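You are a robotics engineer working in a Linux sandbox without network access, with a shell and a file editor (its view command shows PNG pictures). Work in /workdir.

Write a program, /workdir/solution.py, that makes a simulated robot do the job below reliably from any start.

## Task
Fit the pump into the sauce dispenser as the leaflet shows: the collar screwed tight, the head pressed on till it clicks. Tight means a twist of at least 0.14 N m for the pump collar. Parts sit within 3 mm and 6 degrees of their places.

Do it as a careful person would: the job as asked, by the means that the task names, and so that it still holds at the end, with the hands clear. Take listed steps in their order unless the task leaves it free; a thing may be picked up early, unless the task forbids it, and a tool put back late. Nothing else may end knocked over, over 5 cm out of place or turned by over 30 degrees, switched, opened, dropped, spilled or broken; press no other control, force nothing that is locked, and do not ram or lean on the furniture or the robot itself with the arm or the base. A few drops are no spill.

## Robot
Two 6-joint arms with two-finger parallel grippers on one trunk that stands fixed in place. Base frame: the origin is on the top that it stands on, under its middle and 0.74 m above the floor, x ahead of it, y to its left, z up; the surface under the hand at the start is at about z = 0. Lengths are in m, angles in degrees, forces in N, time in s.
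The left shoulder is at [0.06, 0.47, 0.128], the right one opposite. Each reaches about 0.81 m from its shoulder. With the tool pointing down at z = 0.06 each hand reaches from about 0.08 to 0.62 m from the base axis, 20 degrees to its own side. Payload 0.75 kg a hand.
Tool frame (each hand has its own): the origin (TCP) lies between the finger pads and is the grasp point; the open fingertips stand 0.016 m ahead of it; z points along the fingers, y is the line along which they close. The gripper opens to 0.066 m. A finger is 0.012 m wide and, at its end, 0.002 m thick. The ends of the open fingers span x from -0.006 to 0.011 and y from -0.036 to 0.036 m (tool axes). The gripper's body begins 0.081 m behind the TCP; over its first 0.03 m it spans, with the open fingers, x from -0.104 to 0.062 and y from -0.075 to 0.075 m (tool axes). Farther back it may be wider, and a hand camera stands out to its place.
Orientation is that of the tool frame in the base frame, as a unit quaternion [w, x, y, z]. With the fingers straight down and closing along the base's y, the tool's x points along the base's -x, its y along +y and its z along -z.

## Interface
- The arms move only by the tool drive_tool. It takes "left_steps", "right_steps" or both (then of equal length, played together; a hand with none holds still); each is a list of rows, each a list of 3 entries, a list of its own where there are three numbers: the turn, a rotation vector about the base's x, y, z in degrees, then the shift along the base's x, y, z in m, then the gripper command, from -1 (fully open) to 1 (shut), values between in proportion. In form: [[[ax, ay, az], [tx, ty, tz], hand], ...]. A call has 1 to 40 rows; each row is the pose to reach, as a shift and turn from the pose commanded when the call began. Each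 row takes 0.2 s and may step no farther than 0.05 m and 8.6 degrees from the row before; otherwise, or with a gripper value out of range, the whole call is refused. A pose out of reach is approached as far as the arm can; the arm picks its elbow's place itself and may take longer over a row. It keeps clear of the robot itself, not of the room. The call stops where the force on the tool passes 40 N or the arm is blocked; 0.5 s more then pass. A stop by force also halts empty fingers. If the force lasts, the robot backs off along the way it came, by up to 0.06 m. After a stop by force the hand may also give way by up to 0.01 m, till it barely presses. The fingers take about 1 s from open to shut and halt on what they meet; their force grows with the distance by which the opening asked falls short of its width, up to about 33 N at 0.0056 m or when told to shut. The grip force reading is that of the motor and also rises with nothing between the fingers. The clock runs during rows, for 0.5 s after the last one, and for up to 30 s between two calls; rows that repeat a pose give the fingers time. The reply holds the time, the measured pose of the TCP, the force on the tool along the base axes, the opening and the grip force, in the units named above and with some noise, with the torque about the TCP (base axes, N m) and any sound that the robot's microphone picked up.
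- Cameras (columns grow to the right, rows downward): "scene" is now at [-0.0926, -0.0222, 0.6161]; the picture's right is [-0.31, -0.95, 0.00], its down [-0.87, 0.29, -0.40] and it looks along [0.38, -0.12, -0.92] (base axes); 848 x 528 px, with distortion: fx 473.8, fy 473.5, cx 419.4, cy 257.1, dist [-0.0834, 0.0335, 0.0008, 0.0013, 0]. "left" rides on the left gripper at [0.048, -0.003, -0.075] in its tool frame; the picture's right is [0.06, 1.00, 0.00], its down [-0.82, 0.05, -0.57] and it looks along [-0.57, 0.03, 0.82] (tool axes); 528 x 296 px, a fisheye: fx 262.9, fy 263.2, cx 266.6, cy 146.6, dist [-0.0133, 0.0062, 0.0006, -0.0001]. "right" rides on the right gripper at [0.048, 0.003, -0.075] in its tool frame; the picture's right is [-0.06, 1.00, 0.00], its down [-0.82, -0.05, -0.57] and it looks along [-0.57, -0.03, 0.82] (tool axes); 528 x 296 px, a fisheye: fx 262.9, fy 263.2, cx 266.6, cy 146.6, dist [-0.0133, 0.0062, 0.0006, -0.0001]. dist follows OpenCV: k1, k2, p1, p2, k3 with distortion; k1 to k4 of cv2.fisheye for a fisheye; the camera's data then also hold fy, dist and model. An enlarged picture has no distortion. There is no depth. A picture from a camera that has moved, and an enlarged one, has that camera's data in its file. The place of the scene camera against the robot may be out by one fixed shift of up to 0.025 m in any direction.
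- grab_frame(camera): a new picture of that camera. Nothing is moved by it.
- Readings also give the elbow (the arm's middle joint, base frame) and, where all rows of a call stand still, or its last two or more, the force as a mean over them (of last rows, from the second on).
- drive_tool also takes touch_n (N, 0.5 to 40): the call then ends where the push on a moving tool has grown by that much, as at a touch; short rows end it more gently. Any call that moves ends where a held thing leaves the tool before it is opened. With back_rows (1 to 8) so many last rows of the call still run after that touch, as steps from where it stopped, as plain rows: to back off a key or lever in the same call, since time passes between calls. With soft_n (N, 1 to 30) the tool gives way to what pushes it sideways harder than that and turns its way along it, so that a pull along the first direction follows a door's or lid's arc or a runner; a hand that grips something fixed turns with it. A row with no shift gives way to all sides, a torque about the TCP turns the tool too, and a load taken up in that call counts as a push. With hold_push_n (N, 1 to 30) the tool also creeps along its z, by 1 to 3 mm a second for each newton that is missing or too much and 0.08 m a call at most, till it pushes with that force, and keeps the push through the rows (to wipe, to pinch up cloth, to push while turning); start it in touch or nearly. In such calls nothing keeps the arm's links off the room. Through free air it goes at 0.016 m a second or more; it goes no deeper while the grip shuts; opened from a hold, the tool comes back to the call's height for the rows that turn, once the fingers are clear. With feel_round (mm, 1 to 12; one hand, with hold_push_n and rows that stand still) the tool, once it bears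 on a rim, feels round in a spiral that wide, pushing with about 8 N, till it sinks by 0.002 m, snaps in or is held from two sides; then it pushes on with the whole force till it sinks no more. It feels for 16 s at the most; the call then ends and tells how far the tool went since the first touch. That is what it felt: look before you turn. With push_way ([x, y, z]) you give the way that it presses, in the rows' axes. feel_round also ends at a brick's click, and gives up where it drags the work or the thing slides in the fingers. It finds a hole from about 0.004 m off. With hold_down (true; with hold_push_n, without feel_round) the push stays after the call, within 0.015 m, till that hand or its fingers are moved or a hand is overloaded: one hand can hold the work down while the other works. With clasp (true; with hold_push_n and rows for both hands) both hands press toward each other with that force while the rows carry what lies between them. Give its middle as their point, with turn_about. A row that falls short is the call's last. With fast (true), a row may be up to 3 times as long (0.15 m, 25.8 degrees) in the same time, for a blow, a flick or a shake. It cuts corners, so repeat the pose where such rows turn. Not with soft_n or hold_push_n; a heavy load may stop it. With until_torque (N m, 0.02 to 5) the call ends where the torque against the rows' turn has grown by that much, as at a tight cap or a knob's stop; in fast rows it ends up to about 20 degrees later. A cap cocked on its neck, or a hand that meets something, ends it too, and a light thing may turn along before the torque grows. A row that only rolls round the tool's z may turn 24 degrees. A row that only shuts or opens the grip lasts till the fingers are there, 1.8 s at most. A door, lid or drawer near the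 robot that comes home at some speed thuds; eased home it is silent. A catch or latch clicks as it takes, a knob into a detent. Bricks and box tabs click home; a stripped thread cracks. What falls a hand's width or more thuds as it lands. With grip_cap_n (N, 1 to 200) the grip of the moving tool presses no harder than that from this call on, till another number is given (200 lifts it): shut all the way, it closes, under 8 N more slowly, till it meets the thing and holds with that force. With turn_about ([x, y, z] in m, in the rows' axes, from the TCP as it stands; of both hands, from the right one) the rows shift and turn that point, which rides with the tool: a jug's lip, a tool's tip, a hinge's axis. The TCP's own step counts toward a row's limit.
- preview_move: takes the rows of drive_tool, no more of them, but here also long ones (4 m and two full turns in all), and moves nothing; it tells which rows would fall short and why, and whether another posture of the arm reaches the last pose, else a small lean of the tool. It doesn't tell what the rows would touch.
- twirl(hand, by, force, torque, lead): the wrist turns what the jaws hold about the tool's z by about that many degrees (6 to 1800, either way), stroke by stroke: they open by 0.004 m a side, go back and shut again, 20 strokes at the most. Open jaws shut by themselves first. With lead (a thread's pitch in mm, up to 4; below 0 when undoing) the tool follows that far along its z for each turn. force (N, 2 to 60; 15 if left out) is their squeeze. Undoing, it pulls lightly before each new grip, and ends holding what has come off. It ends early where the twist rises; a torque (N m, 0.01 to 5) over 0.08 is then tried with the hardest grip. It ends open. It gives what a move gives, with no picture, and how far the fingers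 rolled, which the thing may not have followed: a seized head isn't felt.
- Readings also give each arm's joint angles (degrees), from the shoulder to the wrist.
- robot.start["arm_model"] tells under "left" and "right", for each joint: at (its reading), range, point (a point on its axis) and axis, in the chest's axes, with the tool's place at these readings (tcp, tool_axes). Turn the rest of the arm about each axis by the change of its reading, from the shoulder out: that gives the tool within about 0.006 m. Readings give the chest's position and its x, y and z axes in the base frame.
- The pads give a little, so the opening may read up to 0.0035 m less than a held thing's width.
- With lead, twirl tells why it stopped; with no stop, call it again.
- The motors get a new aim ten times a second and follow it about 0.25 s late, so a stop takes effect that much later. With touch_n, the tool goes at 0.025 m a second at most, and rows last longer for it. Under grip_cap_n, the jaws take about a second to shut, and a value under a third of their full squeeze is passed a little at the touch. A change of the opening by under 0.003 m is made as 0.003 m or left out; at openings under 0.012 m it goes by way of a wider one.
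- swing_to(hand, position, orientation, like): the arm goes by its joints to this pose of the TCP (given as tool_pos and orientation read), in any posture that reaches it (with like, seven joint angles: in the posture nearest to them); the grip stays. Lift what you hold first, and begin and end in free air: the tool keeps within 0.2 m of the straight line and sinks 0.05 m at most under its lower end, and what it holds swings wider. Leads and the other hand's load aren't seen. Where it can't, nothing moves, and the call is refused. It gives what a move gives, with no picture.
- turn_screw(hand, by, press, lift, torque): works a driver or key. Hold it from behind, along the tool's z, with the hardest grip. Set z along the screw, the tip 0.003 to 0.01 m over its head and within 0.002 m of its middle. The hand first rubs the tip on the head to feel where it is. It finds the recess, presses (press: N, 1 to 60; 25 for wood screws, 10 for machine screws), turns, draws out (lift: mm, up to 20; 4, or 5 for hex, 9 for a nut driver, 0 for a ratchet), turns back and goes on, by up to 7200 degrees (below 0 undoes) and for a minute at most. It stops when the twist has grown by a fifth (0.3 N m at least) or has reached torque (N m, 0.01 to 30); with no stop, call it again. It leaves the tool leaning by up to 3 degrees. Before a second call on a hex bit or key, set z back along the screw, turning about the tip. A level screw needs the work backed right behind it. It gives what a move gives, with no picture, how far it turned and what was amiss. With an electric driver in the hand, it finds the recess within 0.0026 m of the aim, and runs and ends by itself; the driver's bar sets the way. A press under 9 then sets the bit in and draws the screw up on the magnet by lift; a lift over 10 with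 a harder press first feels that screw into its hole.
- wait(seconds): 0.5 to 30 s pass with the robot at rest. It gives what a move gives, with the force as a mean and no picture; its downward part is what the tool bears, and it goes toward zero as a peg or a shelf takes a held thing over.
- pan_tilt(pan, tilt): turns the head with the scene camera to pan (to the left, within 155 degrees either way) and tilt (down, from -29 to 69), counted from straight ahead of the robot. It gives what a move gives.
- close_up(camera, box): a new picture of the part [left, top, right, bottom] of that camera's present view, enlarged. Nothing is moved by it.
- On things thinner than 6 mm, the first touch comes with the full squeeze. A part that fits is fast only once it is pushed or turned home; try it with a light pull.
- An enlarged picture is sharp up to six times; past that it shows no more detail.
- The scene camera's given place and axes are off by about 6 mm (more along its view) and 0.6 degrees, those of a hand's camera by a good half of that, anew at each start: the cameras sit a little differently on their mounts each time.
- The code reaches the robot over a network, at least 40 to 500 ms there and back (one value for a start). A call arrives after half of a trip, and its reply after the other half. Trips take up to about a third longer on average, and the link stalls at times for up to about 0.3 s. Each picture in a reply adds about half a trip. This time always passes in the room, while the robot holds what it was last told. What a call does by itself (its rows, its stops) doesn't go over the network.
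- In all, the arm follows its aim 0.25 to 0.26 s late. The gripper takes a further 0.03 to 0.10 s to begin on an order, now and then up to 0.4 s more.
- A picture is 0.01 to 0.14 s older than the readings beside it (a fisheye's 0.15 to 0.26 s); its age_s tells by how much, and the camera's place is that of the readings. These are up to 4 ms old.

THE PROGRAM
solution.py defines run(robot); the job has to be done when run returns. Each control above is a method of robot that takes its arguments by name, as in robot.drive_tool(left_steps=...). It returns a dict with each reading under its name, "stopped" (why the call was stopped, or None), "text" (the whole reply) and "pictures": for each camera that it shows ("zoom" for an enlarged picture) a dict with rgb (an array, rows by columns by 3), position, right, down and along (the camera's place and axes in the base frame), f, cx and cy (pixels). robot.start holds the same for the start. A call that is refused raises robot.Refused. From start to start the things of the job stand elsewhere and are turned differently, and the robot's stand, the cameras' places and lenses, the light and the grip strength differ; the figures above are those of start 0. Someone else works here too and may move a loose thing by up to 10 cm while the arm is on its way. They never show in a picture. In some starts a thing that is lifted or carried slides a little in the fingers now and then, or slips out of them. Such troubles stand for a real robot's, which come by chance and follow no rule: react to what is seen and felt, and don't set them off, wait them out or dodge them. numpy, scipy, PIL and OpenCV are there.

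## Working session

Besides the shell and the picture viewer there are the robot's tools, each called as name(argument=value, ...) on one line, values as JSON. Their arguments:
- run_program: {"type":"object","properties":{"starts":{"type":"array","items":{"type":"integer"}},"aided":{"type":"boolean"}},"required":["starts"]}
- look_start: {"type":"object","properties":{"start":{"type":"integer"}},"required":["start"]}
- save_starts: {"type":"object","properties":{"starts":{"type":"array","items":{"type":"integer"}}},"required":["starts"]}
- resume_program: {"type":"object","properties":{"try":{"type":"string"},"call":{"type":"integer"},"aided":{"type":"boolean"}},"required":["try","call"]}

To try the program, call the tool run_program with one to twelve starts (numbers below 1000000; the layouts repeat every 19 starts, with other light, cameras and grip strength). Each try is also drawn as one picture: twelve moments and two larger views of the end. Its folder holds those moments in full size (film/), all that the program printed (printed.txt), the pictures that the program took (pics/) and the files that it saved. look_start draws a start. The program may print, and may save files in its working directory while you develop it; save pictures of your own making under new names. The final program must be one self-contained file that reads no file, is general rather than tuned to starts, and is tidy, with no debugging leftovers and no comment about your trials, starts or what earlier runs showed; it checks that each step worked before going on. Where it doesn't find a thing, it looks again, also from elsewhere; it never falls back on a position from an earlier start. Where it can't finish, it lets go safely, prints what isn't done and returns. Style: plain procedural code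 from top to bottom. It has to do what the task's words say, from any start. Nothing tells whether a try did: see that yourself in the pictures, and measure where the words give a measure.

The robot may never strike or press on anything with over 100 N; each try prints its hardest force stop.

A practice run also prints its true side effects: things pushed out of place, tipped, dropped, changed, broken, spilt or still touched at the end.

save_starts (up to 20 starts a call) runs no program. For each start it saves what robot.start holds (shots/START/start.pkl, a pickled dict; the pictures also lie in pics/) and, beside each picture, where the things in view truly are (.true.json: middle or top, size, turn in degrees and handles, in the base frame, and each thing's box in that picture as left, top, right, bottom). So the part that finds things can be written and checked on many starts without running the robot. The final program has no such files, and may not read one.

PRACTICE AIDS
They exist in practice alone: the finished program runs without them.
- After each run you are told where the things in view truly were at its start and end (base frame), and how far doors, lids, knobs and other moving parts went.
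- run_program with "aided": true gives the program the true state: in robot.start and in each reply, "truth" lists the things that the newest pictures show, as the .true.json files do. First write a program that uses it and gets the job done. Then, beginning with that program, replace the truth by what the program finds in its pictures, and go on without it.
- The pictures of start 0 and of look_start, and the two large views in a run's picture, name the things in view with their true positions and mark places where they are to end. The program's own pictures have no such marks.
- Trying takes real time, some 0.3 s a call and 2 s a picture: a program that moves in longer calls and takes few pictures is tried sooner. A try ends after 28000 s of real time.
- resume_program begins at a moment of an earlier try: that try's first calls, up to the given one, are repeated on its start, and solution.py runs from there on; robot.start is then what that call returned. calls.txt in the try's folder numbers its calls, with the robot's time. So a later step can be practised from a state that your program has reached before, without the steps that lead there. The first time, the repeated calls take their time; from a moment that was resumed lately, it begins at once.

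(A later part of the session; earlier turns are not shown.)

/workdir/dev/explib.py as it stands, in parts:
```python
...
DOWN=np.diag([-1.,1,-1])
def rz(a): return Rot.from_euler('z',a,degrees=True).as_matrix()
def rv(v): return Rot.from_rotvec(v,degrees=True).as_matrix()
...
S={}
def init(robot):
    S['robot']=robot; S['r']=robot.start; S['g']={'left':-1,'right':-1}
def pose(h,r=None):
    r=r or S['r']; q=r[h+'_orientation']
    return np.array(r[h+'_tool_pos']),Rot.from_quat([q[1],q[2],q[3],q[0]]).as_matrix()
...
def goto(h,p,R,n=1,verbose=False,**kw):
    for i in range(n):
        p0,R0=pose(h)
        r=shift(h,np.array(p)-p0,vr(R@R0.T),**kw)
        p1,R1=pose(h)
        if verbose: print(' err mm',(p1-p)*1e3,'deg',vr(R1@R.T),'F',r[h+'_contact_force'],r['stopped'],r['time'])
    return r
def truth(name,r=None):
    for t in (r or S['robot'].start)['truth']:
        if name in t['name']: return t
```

```bash
cd /workdir; cut -c1-420 runs/004_start0/printed.txt | grep -v "^right_\|^chest" | head -95; ls runs/004_start0/pics/*.png; python3 -c "
from PIL import Image
import glob
fs=sorted(glob.glob('runs/004_start0/pics/*.png'))[3:]
W=Image.new('RGB',(528*3,296*3))
for i in range(9):
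    im=Image.open(fs[i]); im.thumbnail((528,296)); W.paste(im,((i%3)*528,(i//3)*296))
W.save(f'pics/z.png')
"
```

```text
 err mm [1.  2.4 3.1] deg [ 0.3438 -0.1146 -0.1146] F [4.9, 5.7, 3.9] None 1.8
time: 1.8
left_tool_pos: [0.3233, 0.1409, 0.2563]
left_orientation: [-0.003, 0.002, 1.0, 0.006]
left_contact_force: [-0.2, 0.2, 0.6]
left_ft_torque: [-0.03, 0.09, -0.02]
left_gripper_width: 0.066
left_finger_force: 0.0
left_joint angles: [51.4, 13.6, 0.0, 66.7, -0.1, 100.5, 51.1]
left_elbow: [0.14, 0.3697, 0.406]
right joints allow a turn about the tool's z of: [130.0, -210.0]
head pan, tilt: [-18.2, 66.5]
dict_keys(['stopped', 'text', 'time', 'left_tool_pos', 'left_orientation', 'left_contact_force', 'left_ft_torque', 'left_gripper_width', 'left_finger_force', 'left_joint angles', 'left_elbow', 'right_tool_pos', 'right_orientation', 'right_contact_force', 'right_ft_torque', 'right_gripper_width', 'right_finger_force', 'right_joint angles', 'right_elbow', "right joints allow a turn about the tool's z of", 'chest positi
 err mm [-1.7  2.  -1.8] deg [ 0.4584  0.     -0.3438] F [-3.1, 9.2, -2.4] None 3.8
 err mm [-1.5  1.   0.1] deg [ 0.     -0.2292 -0.2292] F [-1.1, 4.4, 0.7] None 4.5
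 err mm [-0.6  0.  -6.5] deg [0.4584 0.     0.1146] F [1.8, -6.2, 3.6] None 5.3
 err mm [-0.9  0.5 -0.9] deg [-0.1146 -0.2292  0.1146] F [-2.2, 8.4, -2.7] None 6.1
{'position': array([ 0.1561, -0.0263,  0.3235]), 'right': array([-0.062 ,  0.9981, -0.0015]), 'down': array([0.8144, 0.0514, 0.578 ]), 'along': array([ 0.5769,  0.0345, -0.816 ]), 'f': 262.9, 'cx': 266.6, 'cy': 146.6, 'fy': 263.2, 'dist': array([-0.0133,  0.0062,  0.0006, -0.0001]), 'model': 'fisheye', 'age_s': 0.213}
{'position': array([ 0.1561, -0.0263,  0.3235]), 'right': array([-0.062 ,  0.9981, -0.0016]), 'down': array([0.8144, 0.0514, 0.578 ]), 'along': array([ 0.5769,  0.0345, -0.816 ]), 'f': 123.1, 'cx': 263.8, 'cy': 263.8, 'age_s': 0.211, 'rgb': (528, 528, 3)}
{'position': array([ 0.1561, -0.0263,  0.3235]), 'right': array([-0.062 ,  0.9981, -0.0016]), 'down': array([0.8144, 0.0515, 0.578 ]), 'along': array([ 0.5769,  0.0345, -0.816 ]), 'f': 581.8, 'cx': 265.5, 'cy': 453.4, 'age_s': 0.221, 'rgb': (528, 528, 3)}
 err mm [ 1.4 -2.6 -8.8] deg [0.8021 0.1146 0.1146] F [6.3, -22.5, 6.0] None 7.5
 err mm [-0.5  0.  -2. ] deg [0.1146 0.2292 0.1146] F [6.1, -21.5, 4.6] None 8.3
 err mm [-0.1  1.8 -1.6] deg [0.573  0.3438 0.2292] F [3.4, -13.6, 0.8] None 9.1
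 err mm [0.9 0.  0.6] deg [-0.3438 -0.1146 -0.3438] F [7.1, -24.0, 6.3] None 9.9
{'position': array([ 0.1579, -0.0266,  0.2753]), 'right': array([-0.056 ,  0.9985, -0.0066]), 'down': array([0.8157, 0.0495, 0.5763]), 'along': array([ 0.5758,  0.0268, -0.8171]), 'f': 262.9, 'cx': 266.6, 'cy': 146.6, 'fy': 263.2, 'dist': array([-0.0133,  0.0062,  0.0006, -0.0001]), 'model': 'fisheye', 'age_s': 0.221}
{'position': array([ 0.1579, -0.0266,  0.2753]), 'right': array([-0.056 ,  0.9985, -0.0066]), 'down': array([0.8157, 0.0495, 0.5764]), 'along': array([ 0.5758,  0.0268, -0.8171]), 'f': 123.1, 'cx': 263.8, 'cy': 263.8, 'age_s': 0.208, 'rgb': (528, 528, 3)}
{'position': array([ 0.1579, -0.0265,  0.2753]), 'right': array([-0.056 ,  0.9985, -0.0067]), 'down': array([0.8156, 0.0496, 0.5764]), 'along': array([ 0.5758,  0.0268, -0.8171]), 'f': 581.8, 'cx': 265.5, 'cy': 453.4, 'age_s': 0.206, 'rgb': (528, 528, 3)}
 err mm [0.4 1.8 1.3] deg [ 0.      0.     -0.3438] F [6.6, -20.8, 4.0] None 11.2
 err mm [0.5 1.  0.7] deg [-0.2292  0.      0.3438] F [4.5, -10.8, 0.9] None 12.0
 err mm [-0.2  0.9  1.1] deg [-0.2292 -0.1146  0.2292] F [-0.9, 4.1, -5.4] None 12.8
 err mm [0.1 0.5 3.1] deg [-0.4584 -0.1146  0.1146] F [-1.8, 9.7, -6.0] None 13.6
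{'position': array([ 0.157 , -0.0262,  0.2374]), 'right': array([-0.0633,  0.9979, -0.0066]), 'down': array([0.8155, 0.0555, 0.5761]), 'along': array([ 0.5752,  0.0311, -0.8174]), 'f': 262.9, 'cx': 266.6, 'cy': 146.6, 'fy': 263.2, 'dist': array([-0.0133,  0.0062,  0.0006, -0.0001]), 'model': 'fisheye', 'age_s': 0.222}
{'position': array([ 0.157 , -0.0262,  0.2374]), 'right': array([-0.0633,  0.9979, -0.0066]), 'down': array([0.8155, 0.0555, 0.5761]), 'along': array([ 0.5752,  0.031 , -0.8174]), 'f': 123.1, 'cx': 263.8, 'cy': 263.8, 'age_s': 0.209, 'rgb': (528, 528, 3)}
{'position': array([ 0.157 , -0.0262,  0.2375]), 'right': array([-0.0632,  0.9979, -0.0067]), 'down': array([0.8155, 0.0555, 0.5761]), 'along': array([ 0.5753,  0.0309, -0.8174]), 'f': 581.8, 'cx': 265.5, 'cy': 453.4, 'age_s': 0.197, 'rgb': (528, 528, 3)}
2.21 times; it has an f, cx and cy of its own
0 1 [ 0.  -0.2  0.4] [73.6, 33.0, 0.0, 53.9, 0.0, 92.6, 73.6] [-2.9, 11.8, -5.3]
0 1 [ 0.  -0.5  1.7] [73.6, 33.0, 0.0, 53.6, 0.1, 92.8, 73.4] [-4.8, 12.5, -5.6]
0 1 [ 0.1 -0.1  0.2] [73.6, 33.0, 0.0, 53.5, 0.1, 92.8, 73.4] [-4.3, 11.4, -5.9]
0 1 [ 1.1  0.3 -0.1] [73.5, 33.0, 0.0, 53.5, 0.1, 92.8, 73.3] [-1.8, 5.9, -3.2]
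0 1 [ 0.8 -0.2  1.1] [73.4, 33.0, 0.0, 53.3, 0.1, 92.8, 73.2] [-5.1, 14.8, -5.8]
0 1 [ 0.7 -0.4  2.7] [73.3, 33.0, 0.0, 52.8, 0.1, 93.2, 73.1] [-5.8, 16.1, -5.5]
0 -1 [0. 0. 0.] [73.3, 33.0, 0.0, 52.8, 0.1, 93.2, 73.1] [-4.0, 11.8, -3.4]
0 -1 [ 0.  -0.1  0. ] [73.3, 33.1, 0.0, 52.8, 0.1, 93.2, 73.1] [-1.4, 5.4, -0.8]
0 -1 [0. 0. 0.] [73.3, 33.1, 0.0, 52.7, 0.1, 93.2, 73.1] [0.6, -1.5, 2.3]
0 -1 [ 0.2  0.  -0.6] [73.3, 33.1, 0.0, 52.9, 0.1, 93.1, 73.1] [2.5, -9.9, 4.7]
0 -1 [-1.3 -0.3 -0.5] [73.5, 33.1, 0.0, 52.9, 0.1, 93.0, 73.3] [3.1, -9.3, 4.6]
0 -1 [-0.5  0.3 -1.2] [73.5, 33.1, 0.0, 53.2, 0.1, 93.0, 73.3] [3.8, -10.1, 4.5]
1 1 [-0.8  0.3 -1.9] [73.6, 33.1, 0.0, 53.5, 0.1, 92.8, 73.4] [3.9, -11.1, 3.9]
1 1 [-0.3  0.9 -2.5] [73.6, 33.1, 0.0, 54.0, 0.1, 92.6, 73.4] [5.0, -16.8, 4.4]
1 1 [-0.3  0.4 -2.1] [73.6, 33.1, 0.0, 54.4, 0.1, 92.4, 73.4] [6.2, -18.5, 3.8]
1 1 [ 0.   1.  -1.7] [73.6, 33.1, 0.0, 54.8, 0.1, 92.3, 73.4] [6.3, -20.6, 3.9]
1 1 [-0.5  1.3 -0.9] [73.6, 32.8, 0.0, 55.4, 0.1, 92.0, 73.4] [6.7, -21.4, 3.4]
1 1 [-0.3  0.5  0.5] [73.6, 32.6, 0.0, 55.7, 0.1, 91.9, 73.4] [6.3, -21.5, 3.8]
1 -1 [0.  0.1 0.2] [73.6, 32.5, 0.0, 55.7, 0.1, 91.9, 73.4] [-0.1, -1.1, -4.8]
1 -1 [0.1 0.  0.6] [73.6, 32.5, 0.0, 55.7, 0.1, 91.9, 73.4] [-2.0, 4.4, -6.7]
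1 -1 [ 0.  -0.1  0.3] [73.6, 32.5, 0.0, 55.6, 0.1, 91.9, 73.4] [0.0, 3.1, -5.5]
1 -1 [ 0.4 -1.   3.4] [73.6, 32.5, 0.0, 55.0, 0.1, 92.2, 73.4] [-2.6, 10.0, -5.8]
1 -1 [ 0.3 -0.9  2.8] [73.6, 32.5, 0.0, 54.5, 0.1, 92.4, 73.4] [-3.5, 11.9, -4.9]
1 -1 [ 0.2 -0.8  1.7] [73.6, 32.5, 0.0, 54.2, 0.1, 92.5, 73.4] [-3.7, 15.3, -5.7]
2 1 [-0.1 -0.2  1.3] [73.6, 32.5, 0.0, 53.9, 0.1, 92.7, 73.4] [-3.3, 15.4, -5.5]
2 1 [-0.1  0.2  0.2] [73.6, 32.5, 0.0, 53.9, 0.1, 92.8, 73.4] [-4.6, 14.0, -5.9]
2 1 [0.  0.  2.7] [73.6, 32.5, 0.0, 53.3, 0.1, 93.2, 73.4] [-4.8, 17.3, -5.5]
2 1 [ 0.2 -0.5  1.4] [73.6, 32.5, 0.0, 52.9, 0.1, 93.5, 73.4] [-4.3, 17.4, -6.4]
2 1 [ 0.1 -0.3  1.5] [73.6, 32.9, 0.0, 52.1, 0.1, 94.2, 73.5] [-4.8, 16.8, -5.3]
2 1 [0.  0.1 0. ] [73.6, 33.0, 0.0, 51.9, 0.0, 94.4, 73.5] [-4.3, 17.6, -5.7]
2 -1 [ 0.  -0.1  0. ] [73.6, 33.0, 0.0, 51.9, 0.0, 94.4, 73.5] [-4.5, 15.9, -4.3]
2 -1 [ 0.  -0.1  0. ] [73.6, 33.0, 0.0, 51.9, 0.0, 94.4, 73.5] [-0.3, 4.7, 0.3]
2 -1 [ 0.  -0.1 -0.1] [73.6, 33.0, 0.0, 51.9, 0.0, 94.3, 73.5] [0.0, 4.1, 1.0]
2 -1 [ 0.2 -0.7 -0.3] [73.6, 33.0, 0.0, 51.9, 0.0, 94.1, 73.5] [1.4, -2.7, 3.6]
2 -1 [-0.2  0.2 -2.8] [73.6, 33.1, 0.0, 52.4, 0.0, 93.8, 73.5] [2.5, -5.7, 4.9]
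2 -1 [-0.4 -0.2 -0.1] [73.7, 33.1, 0.0, 52.4, 0.0, 93.7, 73.6] [1.2, -1.5, 3.5]
{'stopped': None, 'text': "left hand would fall short: row 1, 2 (row 1: the arm would meet the robot's body; short by 0.011 m and 0.0 degrees; no clear posture reaches the last pose from here)", 'left hand would fall short': "row 1, 2 (row 1: the arm would meet the robot's body; short by 0.011 m and 0.0 degrees; no clear posture reaches the last pose from here)", 'truth': [{'name': 'sauce dispenser', 'centre': [0.243
runs/004_start0/pics/000_left.png
runs/004_start0/pics/000_right.png
runs/004_start0/pics/000_scene.png
runs/004_start0/pics/007_left.png
runs/004_start0/pics/008_zoom.png
runs/004_start0/pics/009_zoom.png
runs/004_start0/pics/014_left.png
runs/004_start0/pics/015_zoom.png
runs/004_start0/pics/016_zoom.png
runs/004_start0/pics/022_left.png
runs/004_start0/pics/023_zoom.png
runs/004_start0/pics/024_zoom.png
runs/004_start0/pics/025_scene.png
```

View /workdir/pics/z.png

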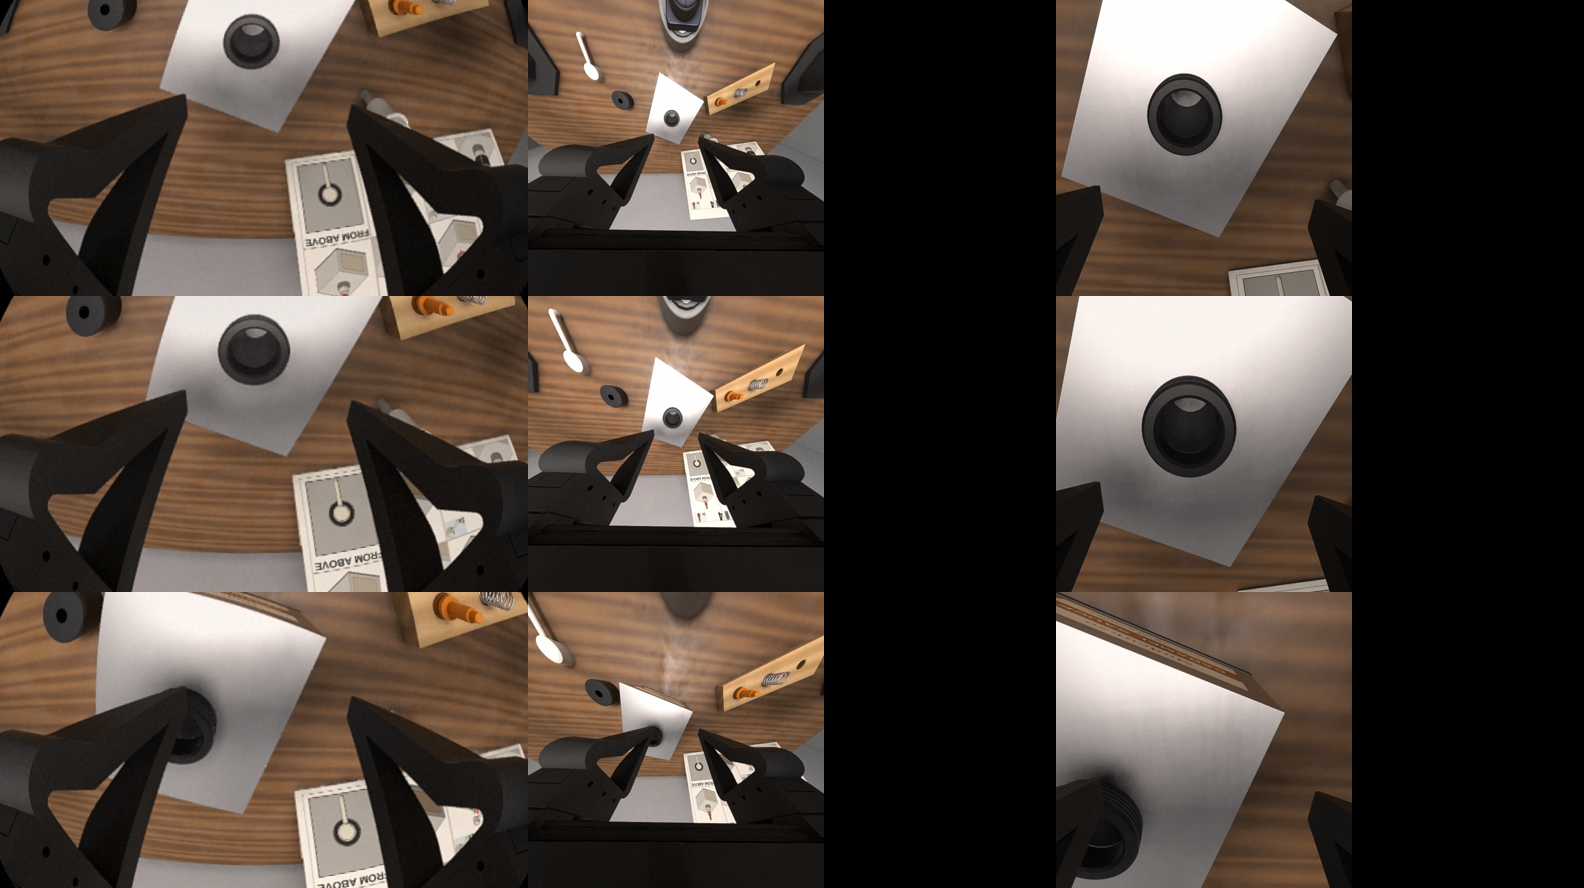

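```bash
cd /workdir; cat > dev/vis.py <<'EOF'
import numpy as np, json, cv2, glob, pickle
from PIL import Image
from scipy.optimize import least_squares
from scipy.spatial.transform import Rotation as Rot
np.set_printoptions(precision=4,suppress=True,linewidth=200)
def load(f):
    p=json.load(open(f[:-4]+'.json')); p={k:(np.array(v) if isinstance(v,list) else v) for k,v in p.items()}
    p['rgb']=np.array(Image.open(f).convert('RGB')); return p
def montage(ims,cols,out,size=None,gamma=None):
    ims=[Image.open(i).convert('RGB') if isinstance(i,str) else Image.fromarray(i) for i in ims]
    if gamma: ims=[Image.fromarray((255*(np.array(i)/255.)**gamma).astype(np.uint8)) for i in ims]
    if size:
        for i in ims: i.thumbnail(size)
    w=max(i.size[0] for i in ims); h=max(i.size[1] for i in ims)
    W=Image.new('RGB',(w*cols,h*((len(ims)+cols-1)//cols)))
    for k,i in enumerate(ims): W.paste(i,((k%cols)*w,(k//cols)*h))
    W.save(out)
EOF
cat >> dev/explib.py <<'EOF'
import cv2
def pix(pic,P):
    d=np.atleast_2d(P)-pic['position']; c=np.stack([d@pic['right'],d@pic['down'],d@pic['along']],1)
    x=c[:,:2]/c[:,2:]; r=np.linalg.norm(x,axis=1,keepdims=True)+1e-9
    k=pic.get('dist')
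    if k is not None:
        if pic['model']=='fisheye':
            t=np.arctan(r); x=x/r*t*(1+k[0]*t**2+k[1]*t**4)
        else: x=x*(1+k[0]*r**2+k[1]*r**4)
    return x*pic['f']+[pic['cx'],pic['cy']]
def zoom(cam,P,rad):
    robot=S['robot']
    if cam=='scene': pic=S.get('scene') or robot.start['pictures']['scene']
    else:
        p0,R0=pose(cam,robot.start); p1,R1=pose(cam); pic=dict(robot.start['pictures'][cam]); T=R1@R0.T
        pic['position']=p1+T@(pic['position']-p0)
        for k in ('right','down','along'): pic[k]=T@pic[k]
    u=pix(pic,np.array(P))[0]; h=rad*pic['f']/np.linalg.norm(P-pic['position'])
    H,W=pic['rgb'].shape[:2]
    b=[max(0,u[0]-h),max(0,u[1]-h),min(W,u[0]+h),min(H,u[1]+h)]
    return robot.close_up(camera=cam,box=[int(round(x)) for x in b])['pictures']['zoom']
EOF
cat > dev/e2.py <<'EOF'
def run(robot):
    init(robot)
    d=np.array(truth('dispenser')['centre']); b=np.array(truth('barrel')['centre']); s=np.array(truth('spring')['centre']);pl=np.array(truth('plunger')['centre'])
    # side views, tool pitched so that the camera looks level-ish
    for n,rad in (('dispenser',0.1),('barrel',0.06),('spring',0.03),('plunger',0.035),('collar',0.035),('head',0.05)):
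        zoom('scene',np.array(truth(n)['centre']),rad)
    goto('right',[0.3,-0.45,0.3],DOWN)
    t=time.time()
    for h in ('left','right'):
      for a,z in ((0,0.22),(45,0.22),(90,0.22),(-45,0.22),(-90,0.22),(0,0.18),(0,0.3)):
        if h=='right': a=-a
        d=np.array(truth('dispenser',S['r'])['centre'])
        r=goto(h,[d[0],d[1],z],rz(a)@DOWN,verbose=True)
        print(r[h+'_joint angles'],truth('dispenser',r)['centre'])
        robot.close_up(camera=h,box=[110,0,420,150])
      goto(h,[0.3,0.35 if h=='left' else -0.35,0.35],DOWN)
    print(time.time()-t)
EOF
cat dev/explib.py dev/e2.py > solution.py
```

```text
(no output)
```

run_program(starts=[4,14], aided=true)

```text
start 4: the program ran to its end; ended at 43 s after 37 calls; force stops 0; side effects: none; picture: runs/005_start4/film.png
truly, at the start (base frame, m): sauce dispenser middle [0.322, -0.124, 0.06], turned -54.0 degrees; pump barrel middle [0.147, -0.048, 0.056], turned -130.0 degrees; pump spring middle [0.292, 0.213, 0.046], turned -84.0 degrees; pump plunger middle [0.299, 0.153, 0.055], turned -84.0 degrees; pump collar middle [0.163, -0.137, 0.019], turned 80.0 degrees; pump head middle [0.349, -0.313, 0.012], turned 90.0 degrees; pump parts block middle [0.292, 0.213, 0.018], turned -84.0 degrees; pump leaflet middle [0.517, 0.217, 0.133], turned -90.0 degrees
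truly, at the end (base frame, m): sauce dispenser middle [0.322, -0.124, 0.06], turned -54.0 degrees; pump barrel middle [0.147, -0.048, 0.056], turned -130.0 degrees; pump spring middle [0.292, 0.213, 0.046], turned -84.0 degrees; pump plunger middle [0.299, 0.153, 0.055], turned -84.0 degrees; pump collar middle [0.163, -0.137, 0.019], turned 80.0 degrees; pump head middle [0.349, -0.313, 0.012], turned 90.0 degrees; pump parts block middle [0.292, 0.213, 0.018], turned -84.0 degrees; pump leaflet middle [0.517, 0.217, 0.133], turned -90.0 degrees
 err mm [ 10.7 157.5  30. ] deg [-0.4584 -0.2292 -0.4584] F [-2.5, 1.7, 1.0] None 6.0
[58.0, 45.3, 0.0, 14.0, 0.0, 120.3, 57.5] [0.322, -0.124, 0.06]
 err mm [ 10.3 157.1  25.7] deg [  0.0186   0.2621 -44.5416] F [-1.7, 2.3, 1.7] None 7.2
[58.0, 45.7, 0.0, 14.3, 0.2, 120.3, 58.5] [0.322, -0.124, 0.06]
 err mm [ 10.6 156.   23. ] deg [  0.       0.5381 -88.5098] F [-2.1, 5.5, -0.9] None 8.5
[58.1, 46.2, 0.0, 13.8, 0.2, 120.5, 59.6] [0.322, -0.124, 0.06]
 err mm [  9.5 155.5  23.5] deg [ 0.4617  0.1912 46.4893] F [-0.1, 2.2, 1.2] None 9.7
[58.2, 46.5, 0.0, 13.0, 0.2, 120.9, 59.8] [0.322, -0.124, 0.06]
 err mm [  9.3 152.9  21.3] deg [ 0.2699 -0.09   89.7707] F [-1.8, 3.2, 0.3] None 11.0
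[58.4, 46.9, 0.0, 12.8, 0.0, 120.6, 58.2] [0.322, -0.124, 0.06]
 err mm [  8.  152.1  61.6] deg [ 0.2292  0.     -0.3438] F [-0.9, 1.8, 1.4] None 12.3
[58.6, 47.1, 0.0, 12.3, 0.0, 120.8, 58.2] [0.322, -0.124, 0.06]
 err mm [  7.8 150.7 -59.3] deg [ 0.      0.     -0.4584] F [-1.1, 3.3, 1.0] None 13.5
[58.7, 47.2, 0.0, 12.3, 0.0, 120.6, 58.2] [0.322, -0.124, 0.06]
 err mm [-2.7 -0.9 -2.1] deg [-0.6875  0.1146  0.    ] F [-7.0, -10.7, -5.7] None 20.3
[53.3, 14.8, 0.0, 72.3, -0.3, 93.5, 53.2] [0.322, -0.124, 0.06]
 err mm [ 0.8  1.  -0.3] deg [-0.7926 -0.416   0.6948] F [-8.0, -11.2, -5.5] None 22.9
[53.3, 15.4, 0.0, 71.2, -0.8, 93.7, 97.5] [0.322, -0.124, 0.06]
 err mm [ 0.9  1.2 -0.3] deg [-0.7294 -0.5673 -0.1621] F [3.6, 4.0, 4.2] None 25.6
[53.3, 15.4, 0.0, 71.2, -0.8, 93.7, 143.4] [0.322, -0.124, 0.06]
 err mm [-0.6 -1.   0.2] deg [-0.9317  1.3508 -0.6948] F [-2.0, -3.1, -0.6] None 31.2
[52.6, 15.8, 0.0, 70.5, 0.5, 95.3, 8.4] [0.322, -0.124, 0.06]
 err mm [ 1.5  1.9 -0.2] deg [-0.1621  0.8104 -0.1621] F [4.9, 5.7, 4.6] None 34.0
[52.6, 15.8, 0.0, 70.5, 0.6, 94.3, -37.2] [0.322, -0.124, 0.06]
 err mm [ 0.9 -0.7 -0.9] deg [-1.6042 -0.3437  0.6875] F [5.8, 7.0, 3.5] None 38.0
[53.2, 15.7, 0.0, 78.4, -1.2, 87.0, 52.6] [0.322, -0.124, 0.06]
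 err mm [-2.8 -1.2  1.5] deg [ 0.2292 -0.3438 -0.3438] F [-8.4, -11.1, -9.0] None 40.1
[53.1, 18.1, 0.0, 51.1, -0.2, 110.5, 53.4] [0.322, -0.124, 0.06]
62.55710697174072

start 14: the program ran to its end; ended at 40 s after 37 calls; force stops 0; side effects: none; picture: runs/005_start14/film.png
truly, at the start (base frame, m): sauce dispenser middle [0.354, -0.116, 0.06], turned 165.0 degrees; pump barrel middle [0.179, 0.088, 0.056], turned 138.0 degrees; pump spring middle [0.424, 0.136, 0.046], turned -70.0 degrees; pump plunger middle [0.445, 0.079, 0.055], turned -70.0 degrees; pump collar middle [0.16, -0.19, 0.019], turned 34.0 degrees; pump head middle [0.459, -0.338, 0.012], turned 154.0 degrees; pump parts block middle [0.424, 0.136, 0.018], turned -70.0 degrees; pump leaflet middle [0.661, 0.126, 0.133], turned -90.0 degrees
truly, at the end (base frame, m): sauce dispenser middle [0.354, -0.116, 0.06], turned 165.0 degrees; pump barrel middle [0.179, 0.088, 0.056], turned 138.0 degrees; pump spring middle [0.424, 0.136, 0.046], turned -70.0 degrees; pump plunger middle [0.445, 0.079, 0.055], turned -70.0 degrees; pump collar middle [0.16, -0.19, 0.019], turned 34.0 degrees; pump head middle [0.459, -0.338, 0.012], turned 154.0 degrees; pump parts block middle [0.424, 0.136, 0.018], turned -70.0 degrees
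 err mm [-61.5 133.4  34.9] deg [ 0.3438  0.2292 -0.3438] F [-2.6, 4.0, 0.2] None 5.1
[62.8, 45.2, 0.0, 13.1, 0.1, 122.1, 62.5] [0.354, -0.116, 0.06]
 err mm [-61.4 133.3  34.3] deg [  0.2359   0.3522 -44.8852] F [-1.2, 3.4, 1.0] None 6.2
[62.8, 45.5, 0.0, 12.6, 0.0, 122.4, 62.9] [0.354, -0.116, 0.06]
 err mm [-61.5 133.2  34.2] deg [  0.0899   0.4493 -89.312 ] F [-1.0, 3.4, 0.4] None 7.3
[62.8, 45.4, 0.0, 12.9, 0.1, 122.2, 63.5] [0.354, -0.116, 0.06]
 err mm [-61.4 132.9  33.6] deg [ 0.4162  0.0823 45.6873] F [-1.8, 2.5, 1.8] None 8.6
[62.8, 45.3, 0.0, 13.2, 0.1, 122.0, 63.5] [0.354, -0.116, 0.06]
 err mm [-61.4 132.3  33.6] deg [ 0.3597  0.     89.656 ] F [-0.1, 2.4, 1.3] None 9.7
[62.8, 45.3, 0.0, 13.3, 0.1, 121.7, 62.5] [0.354, -0.116, 0.06]
 err mm [-60.3 130.7  69.6] deg [ 0.3438  0.3438 -0.3438] F [1.2, -1.2, 1.8] None 10.8
[62.8, 45.0, 0.0, 14.8, 0.1, 120.7, 62.5] [0.354, -0.116, 0.06]
 err mm [-60.4 130.4 -50.9] deg [ 0.3438  0.2292 -0.3438] F [1.5, -1.3, 2.7] None 11.9
[62.8, 45.0, 0.0, 14.9, 0.1, 120.6, 62.5] [0.354, -0.116, 0.06]
 err mm [-2.  -3.9  0.8] deg [-0.4584  0.1146  0.    ] F [-8.0, -10.4, -5.8] None 18.4
[50.3, 20.2, 0.0, 63.8, -0.3, 96.5, 50.2] [0.354, -0.116, 0.06]
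 err mm [ 1.4  1.8 -3.5] deg [-0.898  -0.3719  0.2273] F [-7.8, -9.3, -5.4] None 21.0
[50.7, 21.6, 0.0, 62.4, -0.8, 96.5, 95.3] [0.354, -0.116, 0.06]
 err mm [ 1.7  1.5 -0.8] deg [-1.0535 -0.4052 -0.1621] F [-4.1, -4.2, -1.8] None 23.7
[50.7, 21.8, 0.0, 61.6, -1.0, 97.2, 140.7] [0.354, -0.116, 0.06]
 err mm [-0.5 -0.4  1.3] deg [-1.107   1.7742 -0.0776] F [-8.9, -10.0, -6.4] None 29.2
[50.0, 22.3, 0.0, 60.4, 0.6, 99.2, 5.2] [0.354, -0.116, 0.06]
 err mm [ 1.5  2.3 -7.7] deg [-0.4862  1.2966 -0.3241] F [12.3, 14.3, 5.0] None 31.7
[50.0, 22.3, 0.0, 62.2, 0.7, 96.8, -39.7] [0.354, -0.116, 0.06]
 err mm [-0.9 -1.3  2. ] deg [-2.406  -0.2291  0.5729] F [6.6, 7.6, 0.8] None 35.7
[51.0, 21.3, 0.0, 69.4, -1.6, 91.0, 50.4] [0.354, -0.116, 0.06]
 err mm [0.4 1.6 5.7] deg [ 0.2292 -0.8021 -0.2292] F [-10.2, -11.5, -10.7] None 37.4
[50.6, 28.5, 0.0, 33.1, -0.5, 117.8, 50.5] [0.354, -0.116, 0.06]
59.23230242729187
```

```bash
cd /workdir; ls runs; python3 -c "
from dev.vis import *
fs=sorted(glob.glob('runs/*_start4/pics/*zoom.png'))
montage(fs[:6],3,'pics/z.png',size=(600,527))
montage(fs[6:],7,'pics/z1.png',size=(230,230))
"
```

```text
002_start1
003_start12
004_start0
005_start14
005_start4
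```

View /workdir/pics/z.png

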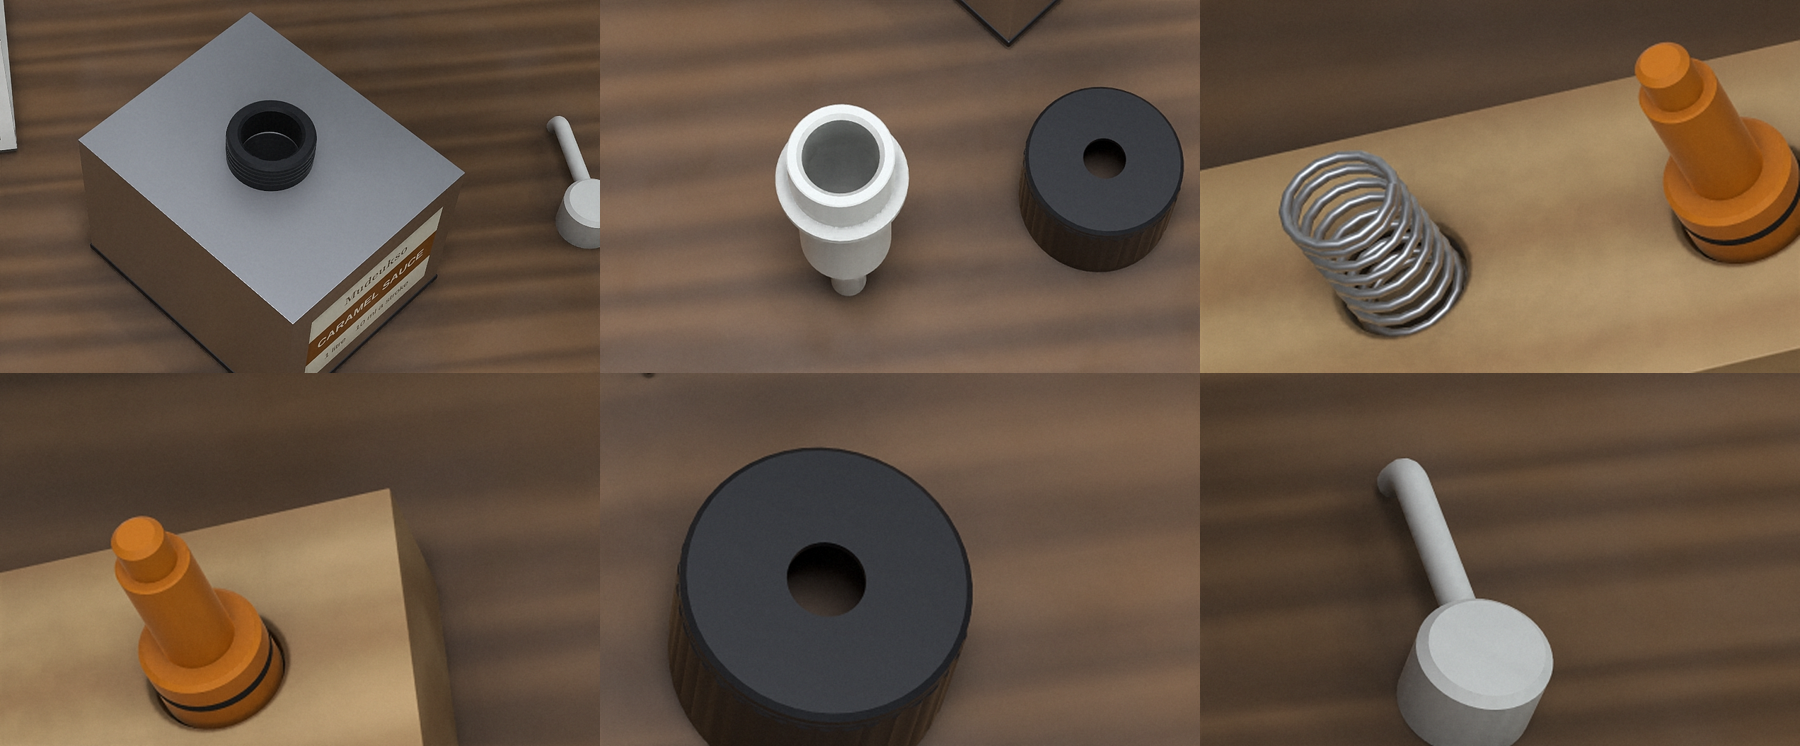

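View /workdir/pics/z1.png

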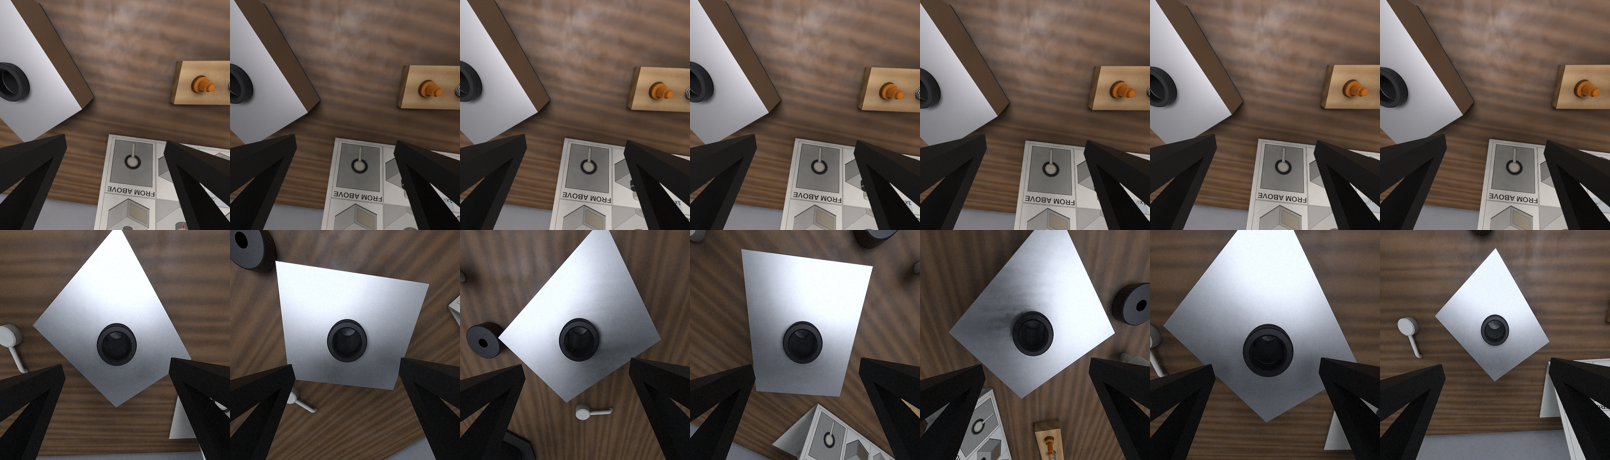

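```bash
cd /workdir; cat >> dev/explib.py <<'EOF'
def tool(head,pitch):
    return rz(head)@rv([0,-pitch,0])@DOWN
SH={'left':np.array([0.06,0.47,0.128]),'right':np.array([0.06,-0.47,0.128])}
def heading(h,p):
    d=np.array(p)-SH[h]; return np.degrees(np.arctan2(d[1],d[0]))
def log(tag,h):
    r=S['r']; print('LOG',json.dumps({'tag':tag,'h':h,'q':r[h+'_joint angles'],'p':r[h+'_tool_pos'],'o':r[h+'_orientation'],'F':r[h+'_contact_force'],'w':r[h+'_gripper_width'],'st':r['stopped']}))
EOF
cat > dev/e3.py <<'EOF'
def view(h,name,z,pitch,back,dyaw=0,box=None,rad=0.05,zc=None):
    c=np.array(truth(name,S['r'])['centre']); c[2]=z
    R=tool(heading(h,c)+dyaw,pitch)
    p=c-R[:,2]*back
    goto(h,p,R,n=2); log(name,h)
    if zc is not None: c[2]=zc
    zoom(h,c,rad)
def run(robot):
    init(robot)
    goto('right',[0.3,-0.45,0.3],DOWN)
    h='left'
    for name,z,rad in (('plunger',0.06,0.04),('spring',0.05,0.04)):
        c=np.array(truth(name)['centre'])
        goto(h,[c[0]-0.02,c[1]+0.04,0.25],tool(heading(h,c),30))
        view(h,name,z+0.03,50,0.03,rad=rad,zc=z)
        view(h,name,z+0.02,30,0.03,rad=rad,zc=z)
    c=np.array(truth('barrel')['centre'])
    goto(h,[0.3,0.2,0.27],tool(heading(h,c),30))
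    goto(h,[c[0],c[1]+0.05,0.27],tool(heading(h,c),30))
    view(h,'barrel',0.1,55,0.09,rad=0.08,zc=0.06)
    view(h,'barrel',0.11,30,0.05,rad=0.06,zc=0.07)
    goto(h,[c[0],c[1]+0.05,0.27],tool(heading(h,c),30))
    for z,pitch,back,dy in ((0.15,60,0.08,0),(0.15,45,0.08,0),(0.16,45,0.04,0),(0.2,45,0.0,20),(0.2,45,0.0,-20)):
        view(h,'dispenser',z,pitch,back,dy,rad=0.12,zc=0.11)
    view(h,'dispenser',0.13,65,0.04,rad=0.035,zc=0.11)
    goto(h,[0.3,0.3,0.3],tool(-40,30))
    h='right'
    for name,z,rad in (('collar',0.02,0.04),('head',0.012,0.07)):
        c=np.array(truth(name)['centre'])
        goto(h,[c[0],c[1]-0.03,0.25],tool(heading(h,c),20))
        view(h,name,z+0.04,45 if name=='head' else 25,0.04,rad=rad,zc=z)
        view(h,name,z+0.03,0,0.03,rad=rad,zc=z)
        goto(h,[c[0],c[1]-0.03,0.25],tool(heading(h,c),20))
    for z,pitch,back,dy in ((0.15,45,0.08,0),(0.15,20,0.08,0),(0.2,30,0.0,40),(0.2,30,0.0,-40)):
        view(h,'dispenser',z,pitch,back,dy,rad=0.12,zc=0.11)
EOF
cat dev/explib.py dev/e3.py > solution.py
```

```text
(no output)
```

run_program(starts=[14], aided=true)

```text
start 14: the program ran to its end; ended at 87 s after 71 calls; force stops 0; side effects: none; picture: runs/006_start14/film.png
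truly, at the start (base frame, m): sauce dispenser middle [0.354, -0.116, 0.06], turned 165.0 degrees; pump barrel middle [0.179, 0.088, 0.056], turned 138.0 degrees; pump spring middle [0.424, 0.136, 0.046], turned -70.0 degrees; pump plunger middle [0.445, 0.079, 0.055], turned -70.0 degrees; pump collar middle [0.16, -0.19, 0.019], turned 34.0 degrees; pump head middle [0.459, -0.338, 0.012], turned 154.0 degrees; pump parts block middle [0.424, 0.136, 0.018], turned -70.0 degrees; pump leaflet middle [0.661, 0.126, 0.133], turned -90.0 degrees
truly, at the end (base frame, m): sauce dispenser middle [0.354, -0.116, 0.06], turned 165.0 degrees; pump barrel middle [0.179, 0.088, 0.056], turned 138.0 degrees; pump spring middle [0.424, 0.136, 0.046], turned -70.0 degrees; pump plunger middle [0.445, 0.079, 0.055], turned -70.0 degrees; pump collar middle [0.16, -0.19, 0.019], turned 34.0 degrees; pump head middle [0.459, -0.338, 0.012], turned 154.0 degrees; pump parts block middle [0.424, 0.136, 0.018], turned -70.0 degrees; pump leaflet middle [0.661, 0.126, 0.133], turned -90.0 degrees
, "o": [0.325, 0.486, 0.786, -0.202], "F": [-5.1, 10.8, -3.0], "w": 0.066, "st": null}
LOG {"tag": "dispenser", "h": "left", "q": [63.5, 27.0, 0.0, 70.2, 0.1, 37.8, -0.1], "p": [0.3396, -0.0924, 0.1889], "o": [0.325, 0.486, 0.786, -0.202], "F": [0.8, -1.9, 3.2], "w": 0.066, "st": null}
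LOG {"tag": "dispenser", "h": "left", "q": [68.8, 36.6, 0.0, 51.6, -23.3, 52.3, 33.4], "p": [0.3547, -0.1164, 0.201], "o": [0.357, 0.339, 0.859, -0.137], "F": [-6.1, 16.6, -3.7], "w": 0.066, "st": null}
LOG {"tag": "dispenser", "h": "left", "q": [58.1, 36.8, 0.0, 51.4, 23.3, 52.6, -33.1], "p": [0.3521, -0.1175, 0.2005], "o": [0.279, 0.615, 0.69, -0.259], "F": [-1.0, 1.7, 0.6], "w": 0.066, "st": null}
LOG {"tag": "dispenser", "h": "left", "q": [62.7, 25.4, 0.0, 91.8, 48.2, 2.2, -50.2], "p": [0.3414, -0.0875, 0.1411], "o": [0.434, 0.466, 0.723, -0.268], "F": [7.6, -9.3, -6.0], "w": 0.066, "st": null}
LOG {"tag": "collar", "h": "right", "q": [70.6, -23.2, 0.0, 143.4, -0.2, 34.4, 0.2], "p": [0.1538, -0.2048, 0.0958], "o": [0.18, -0.563, 0.797, 0.126], "F": [0.7, 0.9, 3.5], "w": 0.066, "st": null}
LOG {"tag": "collar", "h": "right", "q": [70.2, -3.8, 0.0, 124.2, 0.1, 60.0, -0.1], "p": [0.1602, -0.1907, 0.0792], "o": [-0.003, -0.575, 0.818, -0.001], "F": [-2.6, -6.7, -1.7], "w": 0.066, "st": null}
LOG {"tag": "head", "h": "right", "q": [18.4, -4.3, 0.0, 138.8, -2.3, 0.4, 2.4], "p": [0.4322, -0.3464, 0.0805], "o": [0.379, -0.146, 0.912, 0.062], "F": [0.9, 0.3, 4.3], "w": 0.066, "st": null}
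LOG {"tag": "head", "h": "right", "q": [18.3, 17.9, 0.0, 96.6, -0.1, 65.9, -0.2], "p": [0.4597, -0.3385, 0.0714], "o": [-0.002, -0.161, 0.987, -0.001], "F": [-10.2, -2.6, -1.5], "w": 0.066, "st": null}
LOG {"tag": "dispenser", "h": "right", "q": [50.2, -16.5, 0.0, 123.0, -0.1, 27.8, -0.3], "p": [0.3176, -0.1609, 0.2078], "o": [0.352, -0.393, 0.833, 0.163], "F": [1.1, 1.2, 4.4], "w": 0.066, "st": null}
LOG {"tag": "dispenser", "h": "right", "q": [50.4, 1.2, 0.0, 91.4, 0.0, 67.7, 0.1], "p": [0.3358, -0.1364, 0.2256], "o": [0.156, -0.419, 0.892, 0.073], "F": [-6.4, -7.1, -5.5], "w": 0.066, "st": null}
LOG {"tag": "dispenser", "h": "right", "q": [40.6, 6.7, 0.0, 92.3, 25.8, 63.4, -58.0], "p": [0.3538, -0.1159, 0.1992], "o": [-0.18, 0.686, -0.68, -0.188], "F": [-8.2, -6.1, -3.4], "w": 0.066, "st": null}
LOG {"tag": "dispenser", "h": "right", "q": [60.1, 6.9, 0.0, 91.7, -25.7, 63.5, 57.5], "p": [0.3545, -0.1133, 0.2013], "o": [0.261, -0.089, 0.961, 0.02], "F": [-0.5, 1.1, 2.4], "w": 0.066, "st": null}
```

```bash
cd /workdir; python3 -c "
from dev.vis import *
fs=sorted(glob.glob('runs/006_start14/pics/*zoom.png')); print([f[-12:-9] for f in fs])
montage(fs,5,'pics/z.png',size=(350,350))
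"
```

```text
['006', '010', '014', '018', '024', '028', '033', '036', '039', '043', '046', '050', '057', '060', '067', '070', '075', '079', '082', '086']
```

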